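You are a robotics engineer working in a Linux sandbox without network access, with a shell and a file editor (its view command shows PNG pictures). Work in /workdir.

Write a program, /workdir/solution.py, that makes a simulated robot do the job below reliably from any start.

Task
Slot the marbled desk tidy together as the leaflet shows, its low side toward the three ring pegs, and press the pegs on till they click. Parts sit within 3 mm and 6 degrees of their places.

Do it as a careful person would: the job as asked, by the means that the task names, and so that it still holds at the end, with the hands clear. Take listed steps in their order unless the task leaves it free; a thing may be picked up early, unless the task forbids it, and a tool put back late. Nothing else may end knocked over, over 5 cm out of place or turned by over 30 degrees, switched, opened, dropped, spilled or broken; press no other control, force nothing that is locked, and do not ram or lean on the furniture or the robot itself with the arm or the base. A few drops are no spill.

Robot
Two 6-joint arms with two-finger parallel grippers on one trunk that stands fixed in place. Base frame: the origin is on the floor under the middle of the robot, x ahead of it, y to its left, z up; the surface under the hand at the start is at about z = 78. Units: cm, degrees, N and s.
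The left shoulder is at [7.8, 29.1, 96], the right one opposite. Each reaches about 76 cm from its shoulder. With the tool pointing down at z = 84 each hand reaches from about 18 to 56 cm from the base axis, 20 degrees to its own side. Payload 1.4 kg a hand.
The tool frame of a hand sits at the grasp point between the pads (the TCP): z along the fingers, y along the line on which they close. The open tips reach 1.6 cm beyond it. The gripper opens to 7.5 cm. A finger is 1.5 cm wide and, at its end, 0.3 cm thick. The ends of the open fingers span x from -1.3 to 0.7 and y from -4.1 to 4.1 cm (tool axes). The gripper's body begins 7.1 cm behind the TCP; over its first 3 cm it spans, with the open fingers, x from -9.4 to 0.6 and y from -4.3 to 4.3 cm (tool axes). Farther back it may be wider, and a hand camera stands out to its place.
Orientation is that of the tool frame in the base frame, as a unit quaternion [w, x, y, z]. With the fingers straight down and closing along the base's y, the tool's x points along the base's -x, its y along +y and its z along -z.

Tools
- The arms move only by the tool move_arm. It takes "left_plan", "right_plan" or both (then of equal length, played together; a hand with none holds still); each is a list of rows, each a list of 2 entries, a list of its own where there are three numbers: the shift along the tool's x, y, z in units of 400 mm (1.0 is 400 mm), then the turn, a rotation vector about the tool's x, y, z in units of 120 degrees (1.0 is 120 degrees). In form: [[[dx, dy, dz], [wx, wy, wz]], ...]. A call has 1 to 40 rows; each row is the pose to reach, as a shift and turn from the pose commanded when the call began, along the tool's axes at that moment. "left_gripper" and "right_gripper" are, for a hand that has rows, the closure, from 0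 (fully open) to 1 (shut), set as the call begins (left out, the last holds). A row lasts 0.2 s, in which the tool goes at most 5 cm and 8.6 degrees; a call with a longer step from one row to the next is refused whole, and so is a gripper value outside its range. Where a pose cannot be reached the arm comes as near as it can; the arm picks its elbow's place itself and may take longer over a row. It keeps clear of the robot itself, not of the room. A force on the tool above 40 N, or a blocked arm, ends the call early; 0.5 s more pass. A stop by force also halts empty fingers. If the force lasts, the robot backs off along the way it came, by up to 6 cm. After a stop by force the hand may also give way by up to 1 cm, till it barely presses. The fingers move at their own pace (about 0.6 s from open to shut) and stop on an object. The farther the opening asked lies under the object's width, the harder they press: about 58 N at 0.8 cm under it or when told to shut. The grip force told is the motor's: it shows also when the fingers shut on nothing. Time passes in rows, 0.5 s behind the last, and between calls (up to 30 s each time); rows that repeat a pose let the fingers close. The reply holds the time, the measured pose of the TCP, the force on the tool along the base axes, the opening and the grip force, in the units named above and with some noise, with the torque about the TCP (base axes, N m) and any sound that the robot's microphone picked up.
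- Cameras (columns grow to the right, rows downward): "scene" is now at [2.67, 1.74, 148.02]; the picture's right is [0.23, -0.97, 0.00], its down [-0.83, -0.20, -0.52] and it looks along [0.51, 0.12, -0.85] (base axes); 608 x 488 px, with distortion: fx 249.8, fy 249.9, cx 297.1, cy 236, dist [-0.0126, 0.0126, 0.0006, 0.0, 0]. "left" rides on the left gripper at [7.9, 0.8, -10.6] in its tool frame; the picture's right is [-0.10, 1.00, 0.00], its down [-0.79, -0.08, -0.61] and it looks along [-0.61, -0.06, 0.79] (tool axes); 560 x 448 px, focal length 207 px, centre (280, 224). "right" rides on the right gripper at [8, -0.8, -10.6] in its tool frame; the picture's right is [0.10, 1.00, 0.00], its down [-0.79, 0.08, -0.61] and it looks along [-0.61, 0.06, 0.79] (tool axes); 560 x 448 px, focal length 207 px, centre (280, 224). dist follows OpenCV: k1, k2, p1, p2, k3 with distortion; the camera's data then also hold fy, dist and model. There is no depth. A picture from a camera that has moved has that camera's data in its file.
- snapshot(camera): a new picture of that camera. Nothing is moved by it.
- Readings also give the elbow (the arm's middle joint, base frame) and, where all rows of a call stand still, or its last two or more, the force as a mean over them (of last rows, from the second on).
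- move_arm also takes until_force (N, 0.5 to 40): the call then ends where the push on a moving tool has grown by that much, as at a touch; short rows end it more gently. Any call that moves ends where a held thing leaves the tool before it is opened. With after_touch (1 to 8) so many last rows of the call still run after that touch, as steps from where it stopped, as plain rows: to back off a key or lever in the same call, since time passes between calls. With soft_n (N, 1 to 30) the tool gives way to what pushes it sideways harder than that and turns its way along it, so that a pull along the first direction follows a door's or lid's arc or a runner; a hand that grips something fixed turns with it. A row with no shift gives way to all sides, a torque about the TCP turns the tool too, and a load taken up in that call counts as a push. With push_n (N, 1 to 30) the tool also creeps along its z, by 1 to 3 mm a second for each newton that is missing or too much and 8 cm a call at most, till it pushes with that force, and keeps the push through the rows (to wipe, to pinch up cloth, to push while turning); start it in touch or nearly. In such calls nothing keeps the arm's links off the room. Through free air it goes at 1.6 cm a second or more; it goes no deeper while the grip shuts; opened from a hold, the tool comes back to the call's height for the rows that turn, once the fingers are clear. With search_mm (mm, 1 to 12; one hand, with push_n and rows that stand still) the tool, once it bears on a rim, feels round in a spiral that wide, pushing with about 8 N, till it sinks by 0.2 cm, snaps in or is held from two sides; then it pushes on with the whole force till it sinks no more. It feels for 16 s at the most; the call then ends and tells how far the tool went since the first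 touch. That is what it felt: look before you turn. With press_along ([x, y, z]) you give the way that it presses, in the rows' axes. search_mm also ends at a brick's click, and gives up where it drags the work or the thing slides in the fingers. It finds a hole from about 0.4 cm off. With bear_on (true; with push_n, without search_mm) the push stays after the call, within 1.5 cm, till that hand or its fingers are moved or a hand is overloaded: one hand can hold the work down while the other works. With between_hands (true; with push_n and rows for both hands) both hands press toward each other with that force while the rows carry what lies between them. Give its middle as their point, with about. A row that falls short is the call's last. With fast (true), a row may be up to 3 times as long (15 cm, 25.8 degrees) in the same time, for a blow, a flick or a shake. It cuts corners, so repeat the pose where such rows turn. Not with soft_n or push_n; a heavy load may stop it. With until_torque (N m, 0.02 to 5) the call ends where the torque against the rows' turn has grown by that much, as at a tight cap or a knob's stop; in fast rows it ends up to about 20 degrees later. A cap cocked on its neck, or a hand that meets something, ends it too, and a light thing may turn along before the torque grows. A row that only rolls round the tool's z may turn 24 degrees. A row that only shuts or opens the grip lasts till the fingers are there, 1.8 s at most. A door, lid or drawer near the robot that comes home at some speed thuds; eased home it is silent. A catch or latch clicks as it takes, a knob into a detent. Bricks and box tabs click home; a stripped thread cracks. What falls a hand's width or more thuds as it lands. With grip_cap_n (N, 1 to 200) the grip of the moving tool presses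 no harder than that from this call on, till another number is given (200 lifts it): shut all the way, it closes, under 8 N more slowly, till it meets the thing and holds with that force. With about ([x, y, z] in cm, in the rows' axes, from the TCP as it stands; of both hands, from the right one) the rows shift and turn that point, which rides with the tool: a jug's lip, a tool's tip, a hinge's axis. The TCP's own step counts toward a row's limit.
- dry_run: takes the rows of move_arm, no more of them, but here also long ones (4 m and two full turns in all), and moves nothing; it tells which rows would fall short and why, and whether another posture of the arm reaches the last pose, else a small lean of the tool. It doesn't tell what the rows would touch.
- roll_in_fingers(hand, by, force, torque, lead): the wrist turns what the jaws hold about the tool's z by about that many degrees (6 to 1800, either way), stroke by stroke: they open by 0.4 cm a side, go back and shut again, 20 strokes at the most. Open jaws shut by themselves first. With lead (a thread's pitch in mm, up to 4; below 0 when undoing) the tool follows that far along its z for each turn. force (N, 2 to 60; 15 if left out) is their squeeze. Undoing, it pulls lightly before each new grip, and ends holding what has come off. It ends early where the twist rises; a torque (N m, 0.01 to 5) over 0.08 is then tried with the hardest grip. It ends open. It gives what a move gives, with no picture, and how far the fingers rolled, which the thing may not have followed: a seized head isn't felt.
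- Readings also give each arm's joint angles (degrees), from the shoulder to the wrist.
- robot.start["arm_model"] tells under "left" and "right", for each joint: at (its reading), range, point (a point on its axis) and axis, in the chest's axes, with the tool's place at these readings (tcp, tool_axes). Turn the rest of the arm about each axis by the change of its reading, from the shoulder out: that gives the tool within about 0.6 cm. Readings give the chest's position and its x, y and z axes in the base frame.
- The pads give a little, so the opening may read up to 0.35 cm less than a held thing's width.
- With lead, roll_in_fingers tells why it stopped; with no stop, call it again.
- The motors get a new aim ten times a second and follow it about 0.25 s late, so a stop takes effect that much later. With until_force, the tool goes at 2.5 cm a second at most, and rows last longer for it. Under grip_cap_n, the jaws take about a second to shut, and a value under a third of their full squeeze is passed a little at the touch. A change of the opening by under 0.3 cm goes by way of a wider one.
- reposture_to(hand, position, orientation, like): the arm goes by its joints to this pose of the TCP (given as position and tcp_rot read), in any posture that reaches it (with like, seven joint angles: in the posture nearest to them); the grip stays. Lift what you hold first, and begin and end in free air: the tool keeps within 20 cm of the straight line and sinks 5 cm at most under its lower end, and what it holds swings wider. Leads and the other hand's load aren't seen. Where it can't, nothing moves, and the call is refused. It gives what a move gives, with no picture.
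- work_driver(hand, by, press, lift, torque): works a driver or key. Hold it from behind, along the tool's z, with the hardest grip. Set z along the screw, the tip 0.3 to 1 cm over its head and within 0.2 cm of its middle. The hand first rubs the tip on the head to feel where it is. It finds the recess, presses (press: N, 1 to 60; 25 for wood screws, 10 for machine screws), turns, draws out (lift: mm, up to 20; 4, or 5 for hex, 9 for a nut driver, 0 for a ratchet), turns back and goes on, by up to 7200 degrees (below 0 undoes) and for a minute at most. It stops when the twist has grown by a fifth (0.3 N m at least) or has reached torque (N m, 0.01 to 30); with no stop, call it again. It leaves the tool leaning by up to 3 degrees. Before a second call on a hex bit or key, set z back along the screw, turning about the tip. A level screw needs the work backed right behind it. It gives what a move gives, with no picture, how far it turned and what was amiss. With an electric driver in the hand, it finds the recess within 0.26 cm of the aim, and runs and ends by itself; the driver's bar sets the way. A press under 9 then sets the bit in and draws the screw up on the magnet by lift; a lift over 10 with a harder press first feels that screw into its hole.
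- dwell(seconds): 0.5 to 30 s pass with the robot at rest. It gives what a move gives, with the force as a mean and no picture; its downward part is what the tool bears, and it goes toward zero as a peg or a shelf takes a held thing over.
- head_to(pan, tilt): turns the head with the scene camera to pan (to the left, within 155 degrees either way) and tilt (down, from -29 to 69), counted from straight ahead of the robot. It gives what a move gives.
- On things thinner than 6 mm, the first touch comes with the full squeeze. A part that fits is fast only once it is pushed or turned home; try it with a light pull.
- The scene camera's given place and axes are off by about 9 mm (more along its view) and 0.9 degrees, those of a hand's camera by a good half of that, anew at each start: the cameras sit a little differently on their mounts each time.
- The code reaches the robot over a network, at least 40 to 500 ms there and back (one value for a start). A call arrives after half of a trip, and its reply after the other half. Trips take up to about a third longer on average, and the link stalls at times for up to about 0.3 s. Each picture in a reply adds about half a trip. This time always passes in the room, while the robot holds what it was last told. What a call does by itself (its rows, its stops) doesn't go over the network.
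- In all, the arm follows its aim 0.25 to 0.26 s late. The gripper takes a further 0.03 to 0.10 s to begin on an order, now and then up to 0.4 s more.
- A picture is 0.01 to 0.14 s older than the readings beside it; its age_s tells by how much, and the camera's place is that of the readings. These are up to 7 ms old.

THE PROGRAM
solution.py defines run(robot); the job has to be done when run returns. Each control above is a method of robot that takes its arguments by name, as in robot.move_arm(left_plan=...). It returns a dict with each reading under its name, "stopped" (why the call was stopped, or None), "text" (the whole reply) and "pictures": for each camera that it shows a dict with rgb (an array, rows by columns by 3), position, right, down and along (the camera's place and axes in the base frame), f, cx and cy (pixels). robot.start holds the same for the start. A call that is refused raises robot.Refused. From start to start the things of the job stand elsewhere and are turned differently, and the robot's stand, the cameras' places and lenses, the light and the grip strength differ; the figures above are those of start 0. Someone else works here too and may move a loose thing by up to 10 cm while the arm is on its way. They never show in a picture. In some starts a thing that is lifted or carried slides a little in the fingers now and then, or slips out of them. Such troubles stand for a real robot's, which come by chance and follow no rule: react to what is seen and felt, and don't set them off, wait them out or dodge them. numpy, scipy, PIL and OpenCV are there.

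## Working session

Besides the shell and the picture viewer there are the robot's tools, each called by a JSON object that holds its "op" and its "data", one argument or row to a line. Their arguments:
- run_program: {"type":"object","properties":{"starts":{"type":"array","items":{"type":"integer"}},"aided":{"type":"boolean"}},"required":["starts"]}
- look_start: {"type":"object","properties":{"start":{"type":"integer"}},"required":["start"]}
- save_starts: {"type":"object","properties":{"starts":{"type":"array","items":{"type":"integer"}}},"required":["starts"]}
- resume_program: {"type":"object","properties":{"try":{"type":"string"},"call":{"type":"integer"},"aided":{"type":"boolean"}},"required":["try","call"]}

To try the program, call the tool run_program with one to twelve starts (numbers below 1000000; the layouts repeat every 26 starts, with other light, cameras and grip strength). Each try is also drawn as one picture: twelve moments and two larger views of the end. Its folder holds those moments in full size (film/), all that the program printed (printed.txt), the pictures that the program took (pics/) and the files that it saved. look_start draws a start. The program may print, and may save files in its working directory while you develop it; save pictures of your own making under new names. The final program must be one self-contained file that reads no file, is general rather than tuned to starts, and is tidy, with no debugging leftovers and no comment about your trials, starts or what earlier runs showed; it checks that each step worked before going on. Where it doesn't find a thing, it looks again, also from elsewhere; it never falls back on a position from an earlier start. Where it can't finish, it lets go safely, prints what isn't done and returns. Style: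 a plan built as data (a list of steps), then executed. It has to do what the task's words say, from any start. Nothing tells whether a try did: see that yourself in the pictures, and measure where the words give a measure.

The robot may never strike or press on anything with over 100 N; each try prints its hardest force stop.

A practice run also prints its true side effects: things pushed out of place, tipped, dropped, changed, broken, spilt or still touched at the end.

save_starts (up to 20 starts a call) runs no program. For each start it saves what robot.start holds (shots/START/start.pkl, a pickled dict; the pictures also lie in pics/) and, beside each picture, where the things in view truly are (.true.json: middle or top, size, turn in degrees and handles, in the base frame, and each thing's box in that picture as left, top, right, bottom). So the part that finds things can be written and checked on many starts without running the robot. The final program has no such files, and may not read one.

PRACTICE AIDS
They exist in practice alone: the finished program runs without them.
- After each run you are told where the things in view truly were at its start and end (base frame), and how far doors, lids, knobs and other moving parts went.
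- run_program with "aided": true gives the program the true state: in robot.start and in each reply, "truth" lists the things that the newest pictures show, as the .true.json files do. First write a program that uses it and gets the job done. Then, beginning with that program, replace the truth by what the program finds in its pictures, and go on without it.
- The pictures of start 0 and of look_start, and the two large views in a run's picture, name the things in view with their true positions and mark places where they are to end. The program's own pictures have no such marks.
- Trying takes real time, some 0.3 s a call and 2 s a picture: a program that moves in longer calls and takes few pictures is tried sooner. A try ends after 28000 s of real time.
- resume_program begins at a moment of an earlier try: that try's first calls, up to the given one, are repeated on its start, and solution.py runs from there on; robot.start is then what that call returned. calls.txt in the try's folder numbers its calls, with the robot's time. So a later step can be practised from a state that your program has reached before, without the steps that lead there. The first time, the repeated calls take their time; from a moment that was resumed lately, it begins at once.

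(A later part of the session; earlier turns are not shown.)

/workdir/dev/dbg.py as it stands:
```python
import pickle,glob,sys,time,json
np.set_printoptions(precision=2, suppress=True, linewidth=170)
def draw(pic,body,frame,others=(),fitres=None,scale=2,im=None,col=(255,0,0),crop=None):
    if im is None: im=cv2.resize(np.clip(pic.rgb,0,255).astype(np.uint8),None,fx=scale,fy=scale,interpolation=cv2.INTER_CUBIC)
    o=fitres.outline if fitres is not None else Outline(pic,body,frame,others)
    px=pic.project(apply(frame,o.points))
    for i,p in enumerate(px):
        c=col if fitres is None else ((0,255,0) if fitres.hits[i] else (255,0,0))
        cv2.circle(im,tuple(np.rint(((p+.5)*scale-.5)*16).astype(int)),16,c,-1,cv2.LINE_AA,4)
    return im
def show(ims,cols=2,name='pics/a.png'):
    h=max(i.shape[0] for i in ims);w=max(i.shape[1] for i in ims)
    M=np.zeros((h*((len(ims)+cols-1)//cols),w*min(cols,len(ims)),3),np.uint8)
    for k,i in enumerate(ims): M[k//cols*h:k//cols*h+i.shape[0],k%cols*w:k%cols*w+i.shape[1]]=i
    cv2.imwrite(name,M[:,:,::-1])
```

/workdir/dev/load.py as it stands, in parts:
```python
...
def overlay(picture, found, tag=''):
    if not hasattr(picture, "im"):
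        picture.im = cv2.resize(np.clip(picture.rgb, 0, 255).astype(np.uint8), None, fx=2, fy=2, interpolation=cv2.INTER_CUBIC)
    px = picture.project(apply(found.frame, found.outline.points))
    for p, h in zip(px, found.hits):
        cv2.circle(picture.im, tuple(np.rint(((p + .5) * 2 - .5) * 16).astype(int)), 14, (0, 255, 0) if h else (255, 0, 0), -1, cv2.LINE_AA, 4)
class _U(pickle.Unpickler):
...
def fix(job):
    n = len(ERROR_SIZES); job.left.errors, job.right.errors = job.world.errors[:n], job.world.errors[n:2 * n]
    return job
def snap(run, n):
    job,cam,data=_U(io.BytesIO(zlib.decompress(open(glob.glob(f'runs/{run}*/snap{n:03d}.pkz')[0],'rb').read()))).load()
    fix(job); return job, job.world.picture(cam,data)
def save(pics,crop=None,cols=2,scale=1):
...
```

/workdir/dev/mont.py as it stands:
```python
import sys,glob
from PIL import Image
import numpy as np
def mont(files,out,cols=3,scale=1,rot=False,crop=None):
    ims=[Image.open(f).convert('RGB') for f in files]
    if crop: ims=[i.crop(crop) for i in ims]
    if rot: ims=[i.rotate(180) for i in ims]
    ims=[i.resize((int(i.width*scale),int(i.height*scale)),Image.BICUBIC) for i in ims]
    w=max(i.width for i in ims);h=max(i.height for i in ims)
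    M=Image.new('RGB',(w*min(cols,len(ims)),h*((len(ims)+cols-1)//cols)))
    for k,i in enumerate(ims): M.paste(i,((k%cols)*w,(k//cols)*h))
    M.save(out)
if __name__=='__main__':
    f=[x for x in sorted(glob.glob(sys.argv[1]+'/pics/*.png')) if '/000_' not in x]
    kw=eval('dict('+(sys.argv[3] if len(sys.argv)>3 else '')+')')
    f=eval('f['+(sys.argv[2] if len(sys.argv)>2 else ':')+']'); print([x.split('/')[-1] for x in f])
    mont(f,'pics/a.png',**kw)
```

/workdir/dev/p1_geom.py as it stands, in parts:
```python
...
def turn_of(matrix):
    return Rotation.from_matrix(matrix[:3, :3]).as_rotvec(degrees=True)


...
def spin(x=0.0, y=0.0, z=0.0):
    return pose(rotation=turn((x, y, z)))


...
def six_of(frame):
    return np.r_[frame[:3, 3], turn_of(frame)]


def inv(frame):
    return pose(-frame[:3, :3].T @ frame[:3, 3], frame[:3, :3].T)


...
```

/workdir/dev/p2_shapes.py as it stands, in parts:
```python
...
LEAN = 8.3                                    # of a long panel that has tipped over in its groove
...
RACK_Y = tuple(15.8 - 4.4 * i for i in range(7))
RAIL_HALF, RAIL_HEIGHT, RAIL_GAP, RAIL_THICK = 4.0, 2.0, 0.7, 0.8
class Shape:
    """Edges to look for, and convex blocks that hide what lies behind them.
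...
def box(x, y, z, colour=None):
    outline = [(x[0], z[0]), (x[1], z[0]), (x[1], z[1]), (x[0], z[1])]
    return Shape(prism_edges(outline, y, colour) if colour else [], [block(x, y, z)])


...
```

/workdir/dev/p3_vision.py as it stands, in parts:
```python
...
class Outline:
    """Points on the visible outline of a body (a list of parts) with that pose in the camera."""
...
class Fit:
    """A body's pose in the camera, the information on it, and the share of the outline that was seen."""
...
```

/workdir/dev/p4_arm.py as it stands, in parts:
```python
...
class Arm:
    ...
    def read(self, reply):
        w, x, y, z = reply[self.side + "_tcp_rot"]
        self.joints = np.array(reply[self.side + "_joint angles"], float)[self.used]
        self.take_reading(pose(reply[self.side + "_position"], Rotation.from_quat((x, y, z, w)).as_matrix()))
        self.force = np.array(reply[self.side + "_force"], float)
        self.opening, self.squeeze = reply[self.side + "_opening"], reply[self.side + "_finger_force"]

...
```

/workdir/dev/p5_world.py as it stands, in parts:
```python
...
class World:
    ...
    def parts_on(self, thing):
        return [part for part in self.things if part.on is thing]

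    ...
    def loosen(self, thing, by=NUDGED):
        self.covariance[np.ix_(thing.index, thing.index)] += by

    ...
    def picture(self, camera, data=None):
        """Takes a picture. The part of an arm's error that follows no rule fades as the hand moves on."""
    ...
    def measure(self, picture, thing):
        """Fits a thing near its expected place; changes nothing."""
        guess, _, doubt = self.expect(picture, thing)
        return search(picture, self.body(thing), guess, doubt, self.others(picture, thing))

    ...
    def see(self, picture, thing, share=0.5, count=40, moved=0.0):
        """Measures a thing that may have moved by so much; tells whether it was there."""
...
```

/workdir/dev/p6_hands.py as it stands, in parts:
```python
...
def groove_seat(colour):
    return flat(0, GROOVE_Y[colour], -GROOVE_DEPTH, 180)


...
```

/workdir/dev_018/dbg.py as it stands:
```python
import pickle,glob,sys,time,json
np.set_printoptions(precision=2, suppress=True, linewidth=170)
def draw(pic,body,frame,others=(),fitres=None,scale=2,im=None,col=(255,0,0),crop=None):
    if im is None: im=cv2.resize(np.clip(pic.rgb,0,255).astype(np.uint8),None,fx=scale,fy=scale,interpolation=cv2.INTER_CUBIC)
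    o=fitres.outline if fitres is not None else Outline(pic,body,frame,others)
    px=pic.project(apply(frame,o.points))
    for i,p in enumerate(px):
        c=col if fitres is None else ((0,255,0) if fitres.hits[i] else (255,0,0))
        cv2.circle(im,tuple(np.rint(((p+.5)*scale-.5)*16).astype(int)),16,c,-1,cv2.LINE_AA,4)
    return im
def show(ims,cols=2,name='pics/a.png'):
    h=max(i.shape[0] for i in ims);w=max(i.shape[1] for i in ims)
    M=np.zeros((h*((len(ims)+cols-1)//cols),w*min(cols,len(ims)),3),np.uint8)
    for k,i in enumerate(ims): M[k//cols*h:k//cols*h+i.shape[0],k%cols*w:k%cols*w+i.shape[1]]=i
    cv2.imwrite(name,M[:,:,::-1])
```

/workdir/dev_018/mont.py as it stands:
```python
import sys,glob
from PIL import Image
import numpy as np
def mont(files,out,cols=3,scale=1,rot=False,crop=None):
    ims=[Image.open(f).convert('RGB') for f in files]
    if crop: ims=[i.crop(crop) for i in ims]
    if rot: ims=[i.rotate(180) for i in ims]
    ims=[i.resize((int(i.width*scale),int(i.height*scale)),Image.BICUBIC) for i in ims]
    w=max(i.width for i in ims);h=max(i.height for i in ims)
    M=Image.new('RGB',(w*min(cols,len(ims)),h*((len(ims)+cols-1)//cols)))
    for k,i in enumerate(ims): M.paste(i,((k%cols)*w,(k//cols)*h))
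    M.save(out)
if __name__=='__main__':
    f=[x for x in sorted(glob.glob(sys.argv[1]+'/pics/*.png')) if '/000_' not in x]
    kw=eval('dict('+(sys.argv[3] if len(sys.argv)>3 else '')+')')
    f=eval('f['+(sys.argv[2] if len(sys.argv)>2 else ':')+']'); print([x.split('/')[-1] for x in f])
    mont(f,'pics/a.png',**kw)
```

View /workdir/pics/a.png

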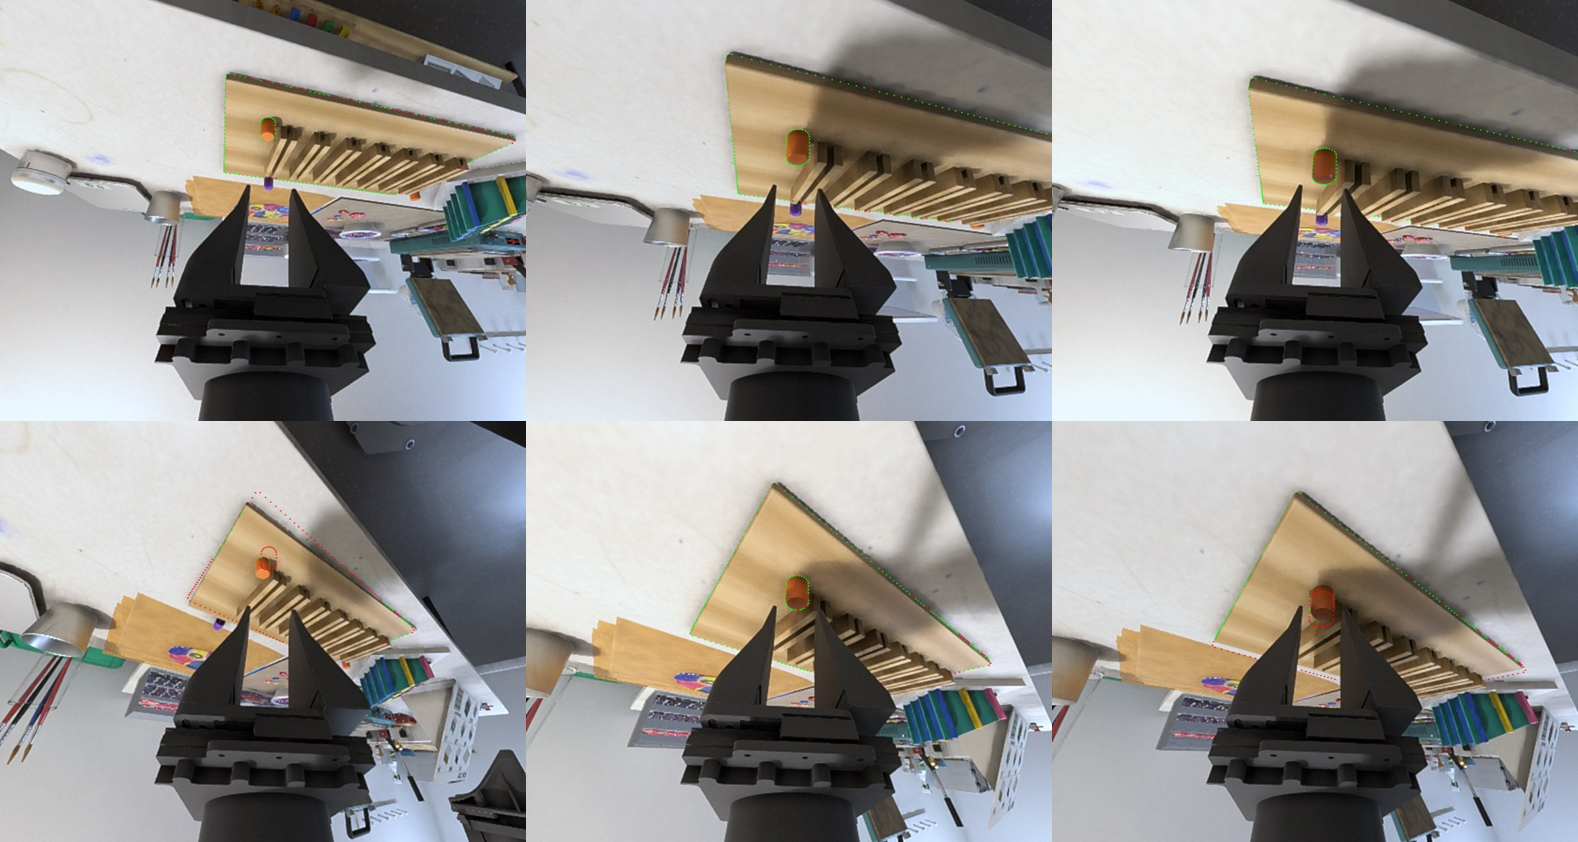

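```bash
cd /workdir; cat > /tmp/v.py <<'E'
exec(open('dev/load.py').read())
def note(*a): pass
import os
pics=[]
sh=Shape()
for middle in RACK_Y:
    for near in (middle + RAIL_GAP / 2, middle - RAIL_GAP / 2 - RAIL_THICK):
        sh += box((-RAIL_HALF, RAIL_HALF), (near, near + RAIL_THICK), (0, RAIL_HEIGHT),'wood')
for run,n in (('027_start65',510),('026_start50',512),('027_start65',704),('026_start50',502)):
    job,p=snap(run,n); w=job.world; w.see(p,job.rack); del p.im
    g=inv(p.camera)@job.rack.frame; o=Outline(p,[(sh,np.eye(4))],g,spacing=3)
    overlay(p,Fit(g,None,o,np.ones(len(o.points),bool))); pics.append(p); print(n,p.name)
save(pics,cols=2,scale=1.1,crop=(380,130,1080,560))
E
python3 /tmp/v.py
```

```text
510 right
512 left
704 right
502 left
```

View /workdir/pics/a.png

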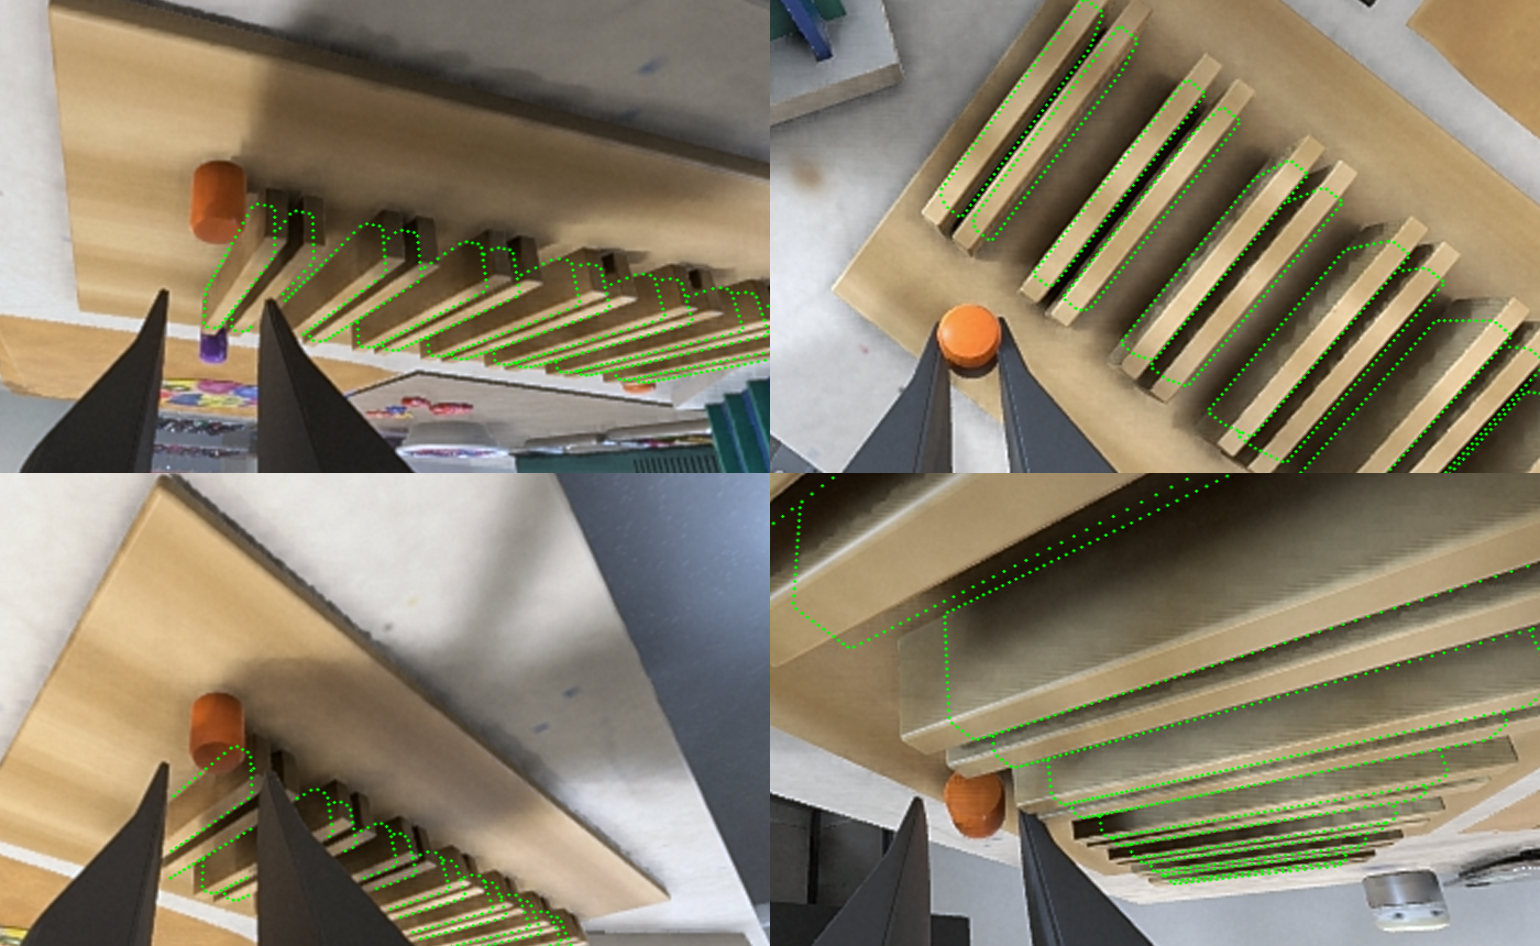

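```bash
cd /workdir; sed -i 's/^RAIL_HALF, RAIL_HEIGHT, RAIL_GAP, RAIL_THICK = .*/RAIL_HALF, RAIL_HEIGHT, RAIL_GAP, RAIL_THICK = 4.8, 2.0, 0.7, 0.6/' dev/p2_shapes.py; sed -i "s/('026_start50',512)/('027_start64',NN)/" /tmp/v.py; grep -n "see left rack" runs/027_start64/log.txt | tail -3; sed -i "s/('027_start64',NN)/('026_start50',510)/" /tmp/v.py; python3 /tmp/v.py
```

```text
454:591  883 see left rack 0.92 146 [-0.06  0.26  0.04 -0.04 -0.07  0.11]
456:593  884 see left rack 0.85 126 [-0.03  0.17  0.05 -0.   -0.01  0.12]
458:595  886 see left rack 0.86 112 [-0.03  0.11  0.06 -0.01 -0.04  0.03]
510 right
510 left
704 right
502 left
```

View /workdir/pics/a.png

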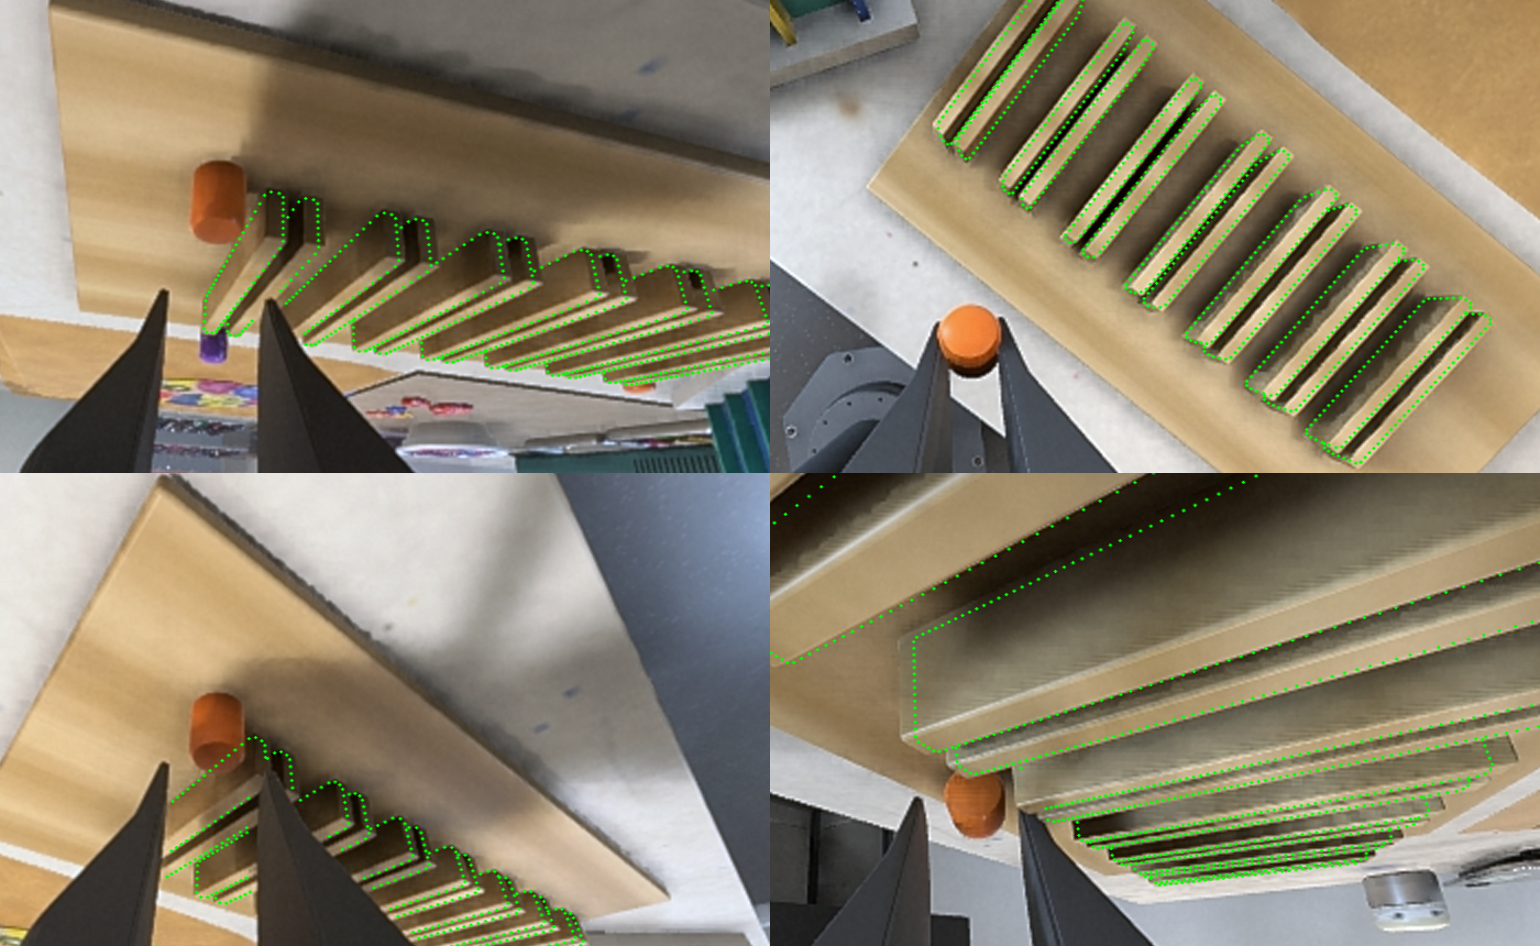

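```bash
cd /workdir; sed -i 's/^RAIL_HALF, RAIL_HEIGHT, RAIL_GAP, RAIL_THICK = .*/RAIL_HALF, RAIL_HEIGHT, RAIL_GAP, RAIL_THICK = 5.0, 2.0, 0.7, 0.6/' dev/p2_shapes.py; awk '$1>=274 && $1<=291' runs/027_start73/log.txt | cut -c1-130; awk '$1>=177 && $1<=189 || $1>=215 && $1<=219' runs/027_start65/log.txt | cut -c1-130; python3 - <<'E'
import sys; sys.path.insert(0,'dev')
from mont import mont
mont(['runs/027_start73/ov276.jpg','runs/027_start73/ov278.jpg','runs/027_start65/ov182.jpg','runs/027_start65/ov185.jpg','runs/027_start65/ov215.jpg','runs/027_start65/ov219.jpg'],'pics/a.png',cols=3,scale=0.47)
E
```

```text
276  462 see left rack 0.94 205 [ 0.36 -0.34 -0.03 -0.08 -0.14  0.31]
278  464 see left rack 0.00 0 [-0.01  0.01 -0.01 -0.    0.01  0.01]
278  464 SURPRISE [ 1.58 -1.48  0.11 -0.02 -0.05  1.2 ]
278  464 see left rack 0.40 82 [ 1.57 -1.48  0.13  0.04 -0.11  1.22]
278  464 TROUBLE the rack is not where it was
278  464 TROUBLE the left arm cannot reach far enough
278  464 TROUBLE the left arm cannot reach far enough
279  464 choose scene rack [('0.53', 40), ('0.31', 31), ('0.32', 33), ('0.40', 27), ('0.36', 26), ('0.32', 24)] [44.25 -3.5  78.9 
283  474 choose scene rack [('0.87', 109), ('0.89', 110), ('0.60', 58), ('0.89', 111), ('0.43', 54), ('0.40', 52)] [44.25 -1.25 78
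286  482 see left rack 0.96 210 [-0.03 -0.18 -0.14 -0.12  0.02 -0.14]
288  485 see left rack 0.95 211 [ 0.14 -0.01  0.01 -0.19 -0.14  0.04]
290  487 see left rack 0.86 196 [ 0.05 -0.06 -0.01 -0.06 -0.05  0.  ]
291  489 gripped 0.41 55.5 [-1.5  2.  -0.4]
178  328 see left base 0.52 186 [ 0.13 -0.07  0.24  0.18 -0.27  0.08]
179  328 see right base 0.48 139 [-0.33  0.64  0.66 -0.06 -0.01  0.3 ]
179  328 see right teal panel 0.89 66 [-0.32 -0.05  0.1   0.02 -0.25 -0.09]
179  328 see left teal panel 0.65 76 [ 0.02 -0.01  0.   -0.52  0.23 -0.1 ]
181  332 see left base 0.50 198 [ 0.   -0.    0.01 -0.04 -0.12  0.  ]
182  332 see right base 0.47 133 [-0.5   0.41  0.5  -0.03  0.06  0.08]
182  332 see right teal panel 0.93 69 [-0.05 -0.06 -0.02  0.01 -0.03 -0.03]
182  332 see left teal panel 0.61 71 [ 0.   -0.   -0.   -0.03  0.05  0.  ]
185  337 SURPRISE [ 0.03 -0.08 -0.04 -3.   -0.34  0.14]
185  337 see left base 0.54 225 [ 0.03 -0.09 -0.03 -3.08 -0.33  0.14]
185  337 down 7.2 [-0.24 -0.07  7.33  0.39 -3.06 -0.18] [0.3 0.  1.6]
185  337 TROUBLE the teal panel sticks on its way down
188  343 RECONSIDER left yellow panel [92.3  93.52  0.06] [ 0.   0.   0.  -8.3 -0.  -0. ]
188  343 see left base 0.41 159 [ 0.02  0.37 -0.06  0.14 -0.01 -0.02]
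189  343 SURPRISE [ 0.32 -0.77 -0.53 -0.69  0.02  0.3 ]
189  343 see right base 0.55 161 [ 0.31 -0.78 -0.51 -0.86 -0.03  0.32]
189  343 see left blue panel 0.86 81 [-0.2  -0.02  0.02  1.28  0.07 -0.28]
189  343 see right blue panel 0.58 54 [-0.    0.15 -0.11 -0.35 -0.23 -0.15]
215  393 RECONSIDER left yellow panel [44.58 62.65  0.  ] [0.  0.  0.  8.3 0.  0. ]
215  393 SURPRISE [ 0.03 -0.72 -0.47  0.68 -0.05 -0.11]
215  393 see left base 0.47 181 [-1.05 -0.68 -0.43  1.09  0.11 -0.1 ]
217  396 see left base 0.42 167 [-0.1   0.24  0.01  0.3   0.04 -0.38]
219  400 see left base 0.30 148 [-0.19  0.06  0.1   0.12 -0.02 -0.05]
219  400 see left base 0.38 189 [ 0.87  0.1   0.17  0.34  0.33 -0.14]
219  400 TROUBLE the base is not where it was
```

View /workdir/pics/a.png

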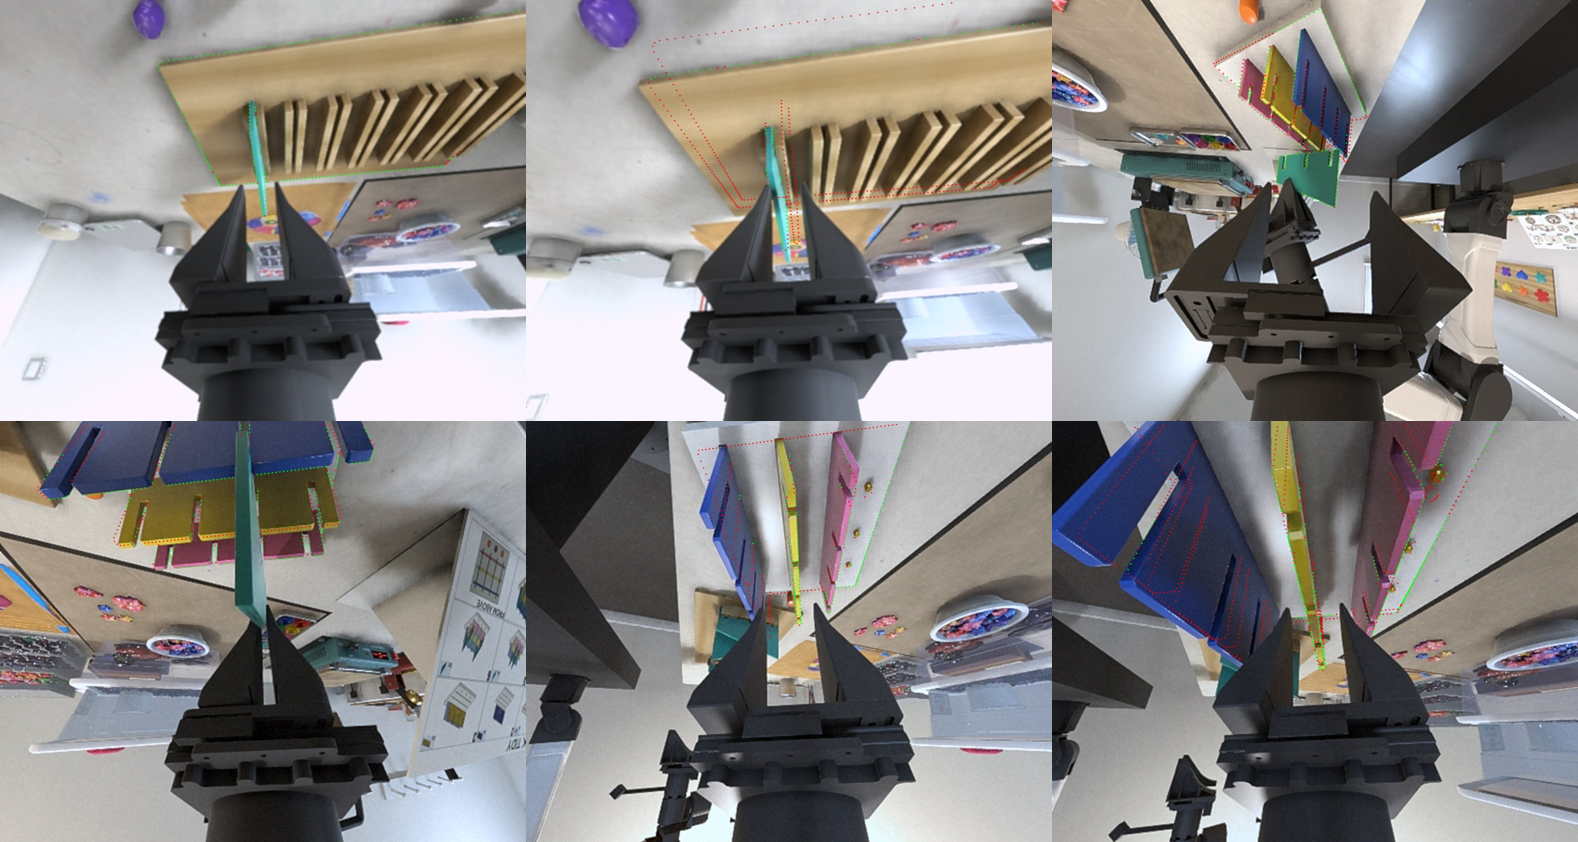

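```bash
cd /workdir; cat > dev/t25.py <<'E'
exec(open('dev/load.py').read())
def note(*a): pass
import os
for n in (276,278,279,286,288):
    job,cam,data=_U(io.BytesIO(zlib.decompress(open(f'runs/027_start73/snap{n:03d}.pkz','rb').read()))).load(); fix(job)
    a=job.left; j0=a.joints.copy(); r0=a.reading.copy(); p=job.world.picture(cam,data); print(n,j0,a.joints,six_of(inv(r0)@a.reading),data.get('age_s'),a.limits[:,0] if n==276 else '',a.limits[:,1] if n==276 else '')
def scores(run,n):
    if not os.path.exists(f'runs/{run}/snap{n:03d}.pkz'): return
    job,p=snap(run,n); w=job.world
    if not job.base.known: return
    parts=w.parts_on(job.base); out=[]
    if any(x.colour=='teal' for x in parts): return
    w.loosen(job.base); t=time.time()
    for panel in parts:
        old=panel.place; seat=groove_seat(panel.colour); r=[]
        for lean in (-LEAN,0,LEAN):
            panel.place=seat@spin(x=lean); f=w.measure(p,job.base); r.append(f.count)
        panel.place=old; out.append((panel.colour[0],round(turn_of(inv(seat)@old)[0]),r))
    print(run,n,p.name[0],out,len(f.hits),'%.1fs'%(time.time()-t))
for n in list(range(150,163))+list(range(178,190))+[215,217]: scores('027_start65',n)
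for n in (285,286,292,294,296,298): scores('026_start33',n)
E
python3 dev/t25.py; sed -n '274,279p' runs/027_start73/calls.txt
```

```text
276 [ 57.9   58.7   28.44  74.2  106.46  51.32] [ 57.96  58.12  29.28  73.68 106.52  51.33] [-0.03 -0.03 -0.14  0.17 -0.2  -0.03] 0.104 [-148.  -88.   14.  -88.    2. -118.] [173. 118. 175.  88. 178. 118.]
278 [ 55.58  67.68  21.72  70.16 106.1   49.73] [ 55.61  67.14  23.31  69.73 106.18  49.8 ] [ 0.25  0.21  0.17 -0.49  0.32  0.13] 0.093  
279 [ 55.61  67.14  23.31  69.73 106.18  49.8 ] [ 55.61  67.14  23.31  69.73 106.18  49.8 ] [0. 0. 0. 0. 0. 0.] 0.106  
286 [ 59.86  53.86  37.79  67.32 111.06  52.96] [ 59.92  53.7   37.96  67.33 111.11  53.09] [ 0.03  0.   -0.08 -0.01 -0.02 -0.06] 0.122  
288 [ 57.3   56.93  44.29  57.31 110.93  50.58] [ 57.4   56.64  44.97  57.04 111.05  50.69] [ 0.14  0.05 -0.   -0.11 -0.01  0.02] 0.1  
027_start65 150 l [('b', 0, [110, 209, 168]), ('y', 0, [223, 209, 197])] 494 2.4s
027_start65 155 l [('b', 0, [144, 213, 148]), ('p', 0, [160, 213, 162]), ('y', 0, [212, 213, 214])] 415 2.4s
027_start65 156 r [('b', 0, [189, 248, 166]), ('p', 0, [256, 248, 242]), ('y', 0, [259, 248, 230])] 321 1.1s
027_start65 157 l [('b', 0, [144, 217, 153]), ('p', 0, [154, 217, 154]), ('y', 0, [208, 217, 204])] 415 2.5s
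027_start65 158 r [('b', 0, [185, 240, 159]), ('p', 0, [261, 240, 239]), ('y', 0, [255, 240, 226])] 321 1.0s
027_start65 159 l [('b', 0, [143, 221, 157]), ('p', 0, [157, 221, 159]), ('y', 0, [212, 221, 214])] 415 2.6s
027_start65 160 r [('b', 0, [180, 242, 159]), ('p', 0, [262, 242, 242]), ('y', 0, [259, 242, 231])] 321 1.2s
027_start65 161 l [('b', 0, [146, 216, 151]), ('p', 0, [157, 216, 158]), ('y', 0, [205, 216, 205])] 414 3.0s
027_start65 162 r [('b', 0, [182, 243, 165]), ('p', 0, [264, 243, 242]), ('y', 0, [256, 243, 230])] 321 1.5s
027_start65 178 l [('b', 0, [159, 183, 185]), ('p', 0, [151, 183, 126]), ('y', 0, [146, 183, 127])] 358 2.4s
027_start65 179 r [('b', 0, [134, 145, 138]), ('p', 0, [154, 145, 130]), ('y', 0, [129, 145, 124])] 280 2.5s
027_start65 181 l [('b', 0, [160, 197, 196]), ('p', 0, [169, 197, 132]), ('y', 0, [152, 197, 139])] 396 2.8s
027_start65 182 r [('b', 0, [128, 138, 128]), ('p', 0, [160, 138, 113]), ('y', 0, [125, 138, 116])] 280 1.3s
027_start65 185 l [('b', 0, [154, 226, 219]), ('p', 0, [194, 226, 134]), ('y', 0, [192, 226, 195])] 404 2.9s
027_start65 188 l [('b', 0, [133, 154, 161]), ('p', 0, [154, 154, 126]), ('y', 0, [171, 154, 109])] 372 2.2s
027_start65 189 r [('b', 0, [109, 162, 116]), ('p', 0, [194, 162, 157]), ('y', -8, [162, 141, 123])] 279 1.7s
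027_start65 215 l [('b', 0, [146, 156, 127]), ('p', 0, [133, 156, 167]), ('y', -8, [156, 178, 143])] 357 2.2s
027_start65 217 l [('b', 0, [173, 170, 190]), ('p', 0, [133, 170, 132]), ('y', 0, [112, 170, 121])] 393 2.4s
026_start33 285 l [('b', 0, [158, 264, 171]), ('p', -2, [230, 251, 220]), ('y', -1, [186, 267, 191])] 362 2.2s
026_start33 286 r [('b', 0, [129, 183, 127]), ('p', -2, [193, 180, 157]), ('y', -1, [138, 186, 146])] 309 2.0s
026_start33 292 l [('b', 0, [164, 281, 189]), ('p', -2, [248, 274, 245]), ('y', -1, [191, 295, 198])] 400 2.5s
026_start33 294 l [('b', 0, [166, 191, 150]), ('p', -2, [167, 179, 138]), ('y', -1, [163, 202, 180])] 386 2.6s
026_start33 296 l [('b', -8, [249, 162, 111]), ('p', -2, [292, 242, 242]), ('y', -1, [234, 260, 233])] 399 2.8s
026_start33 298 l [('b', -8, [291, 157, 116]), ('p', -2, [326, 280, 278]), ('y', -1, [255, 294, 258])] 434 3.1s
274 457.2 s move_arm
275 462.5 s move_arm
276 462.7 s snapshot
277 464.4 s move_arm
278 464.7 s snapshot
279 465.9 s snapshot
```

```bash
cd /workdir && cat build.sh && wc -l dev/p*_*.py dev/hooks.py
```

```text
#!/bin/bash
# build.sh [UPTO [statefile]]
cat dev/p[1-9]_*.py dev/hooks.py > solution.py
[ -n "$1" ] && echo "UPTO = $1" >> solution.py
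[ -n "$2" ] && echo "RESUME = '$(base64 -w0 $2)'" >> solution.py
python3 -m py_compile solution.py && wc -l solution.py
  106 dev/p1_geom.py
  178 dev/p2_shapes.py
  313 dev/p3_vision.py
  177 dev/p4_arm.py
  224 dev/p5_world.py
  164 dev/p6_hands.py
  363 dev/p7_panels.py
  322 dev/p8_pegs.py
   53 dev/p9_plan.py
   61 dev/hooks.py
 1961 total
```

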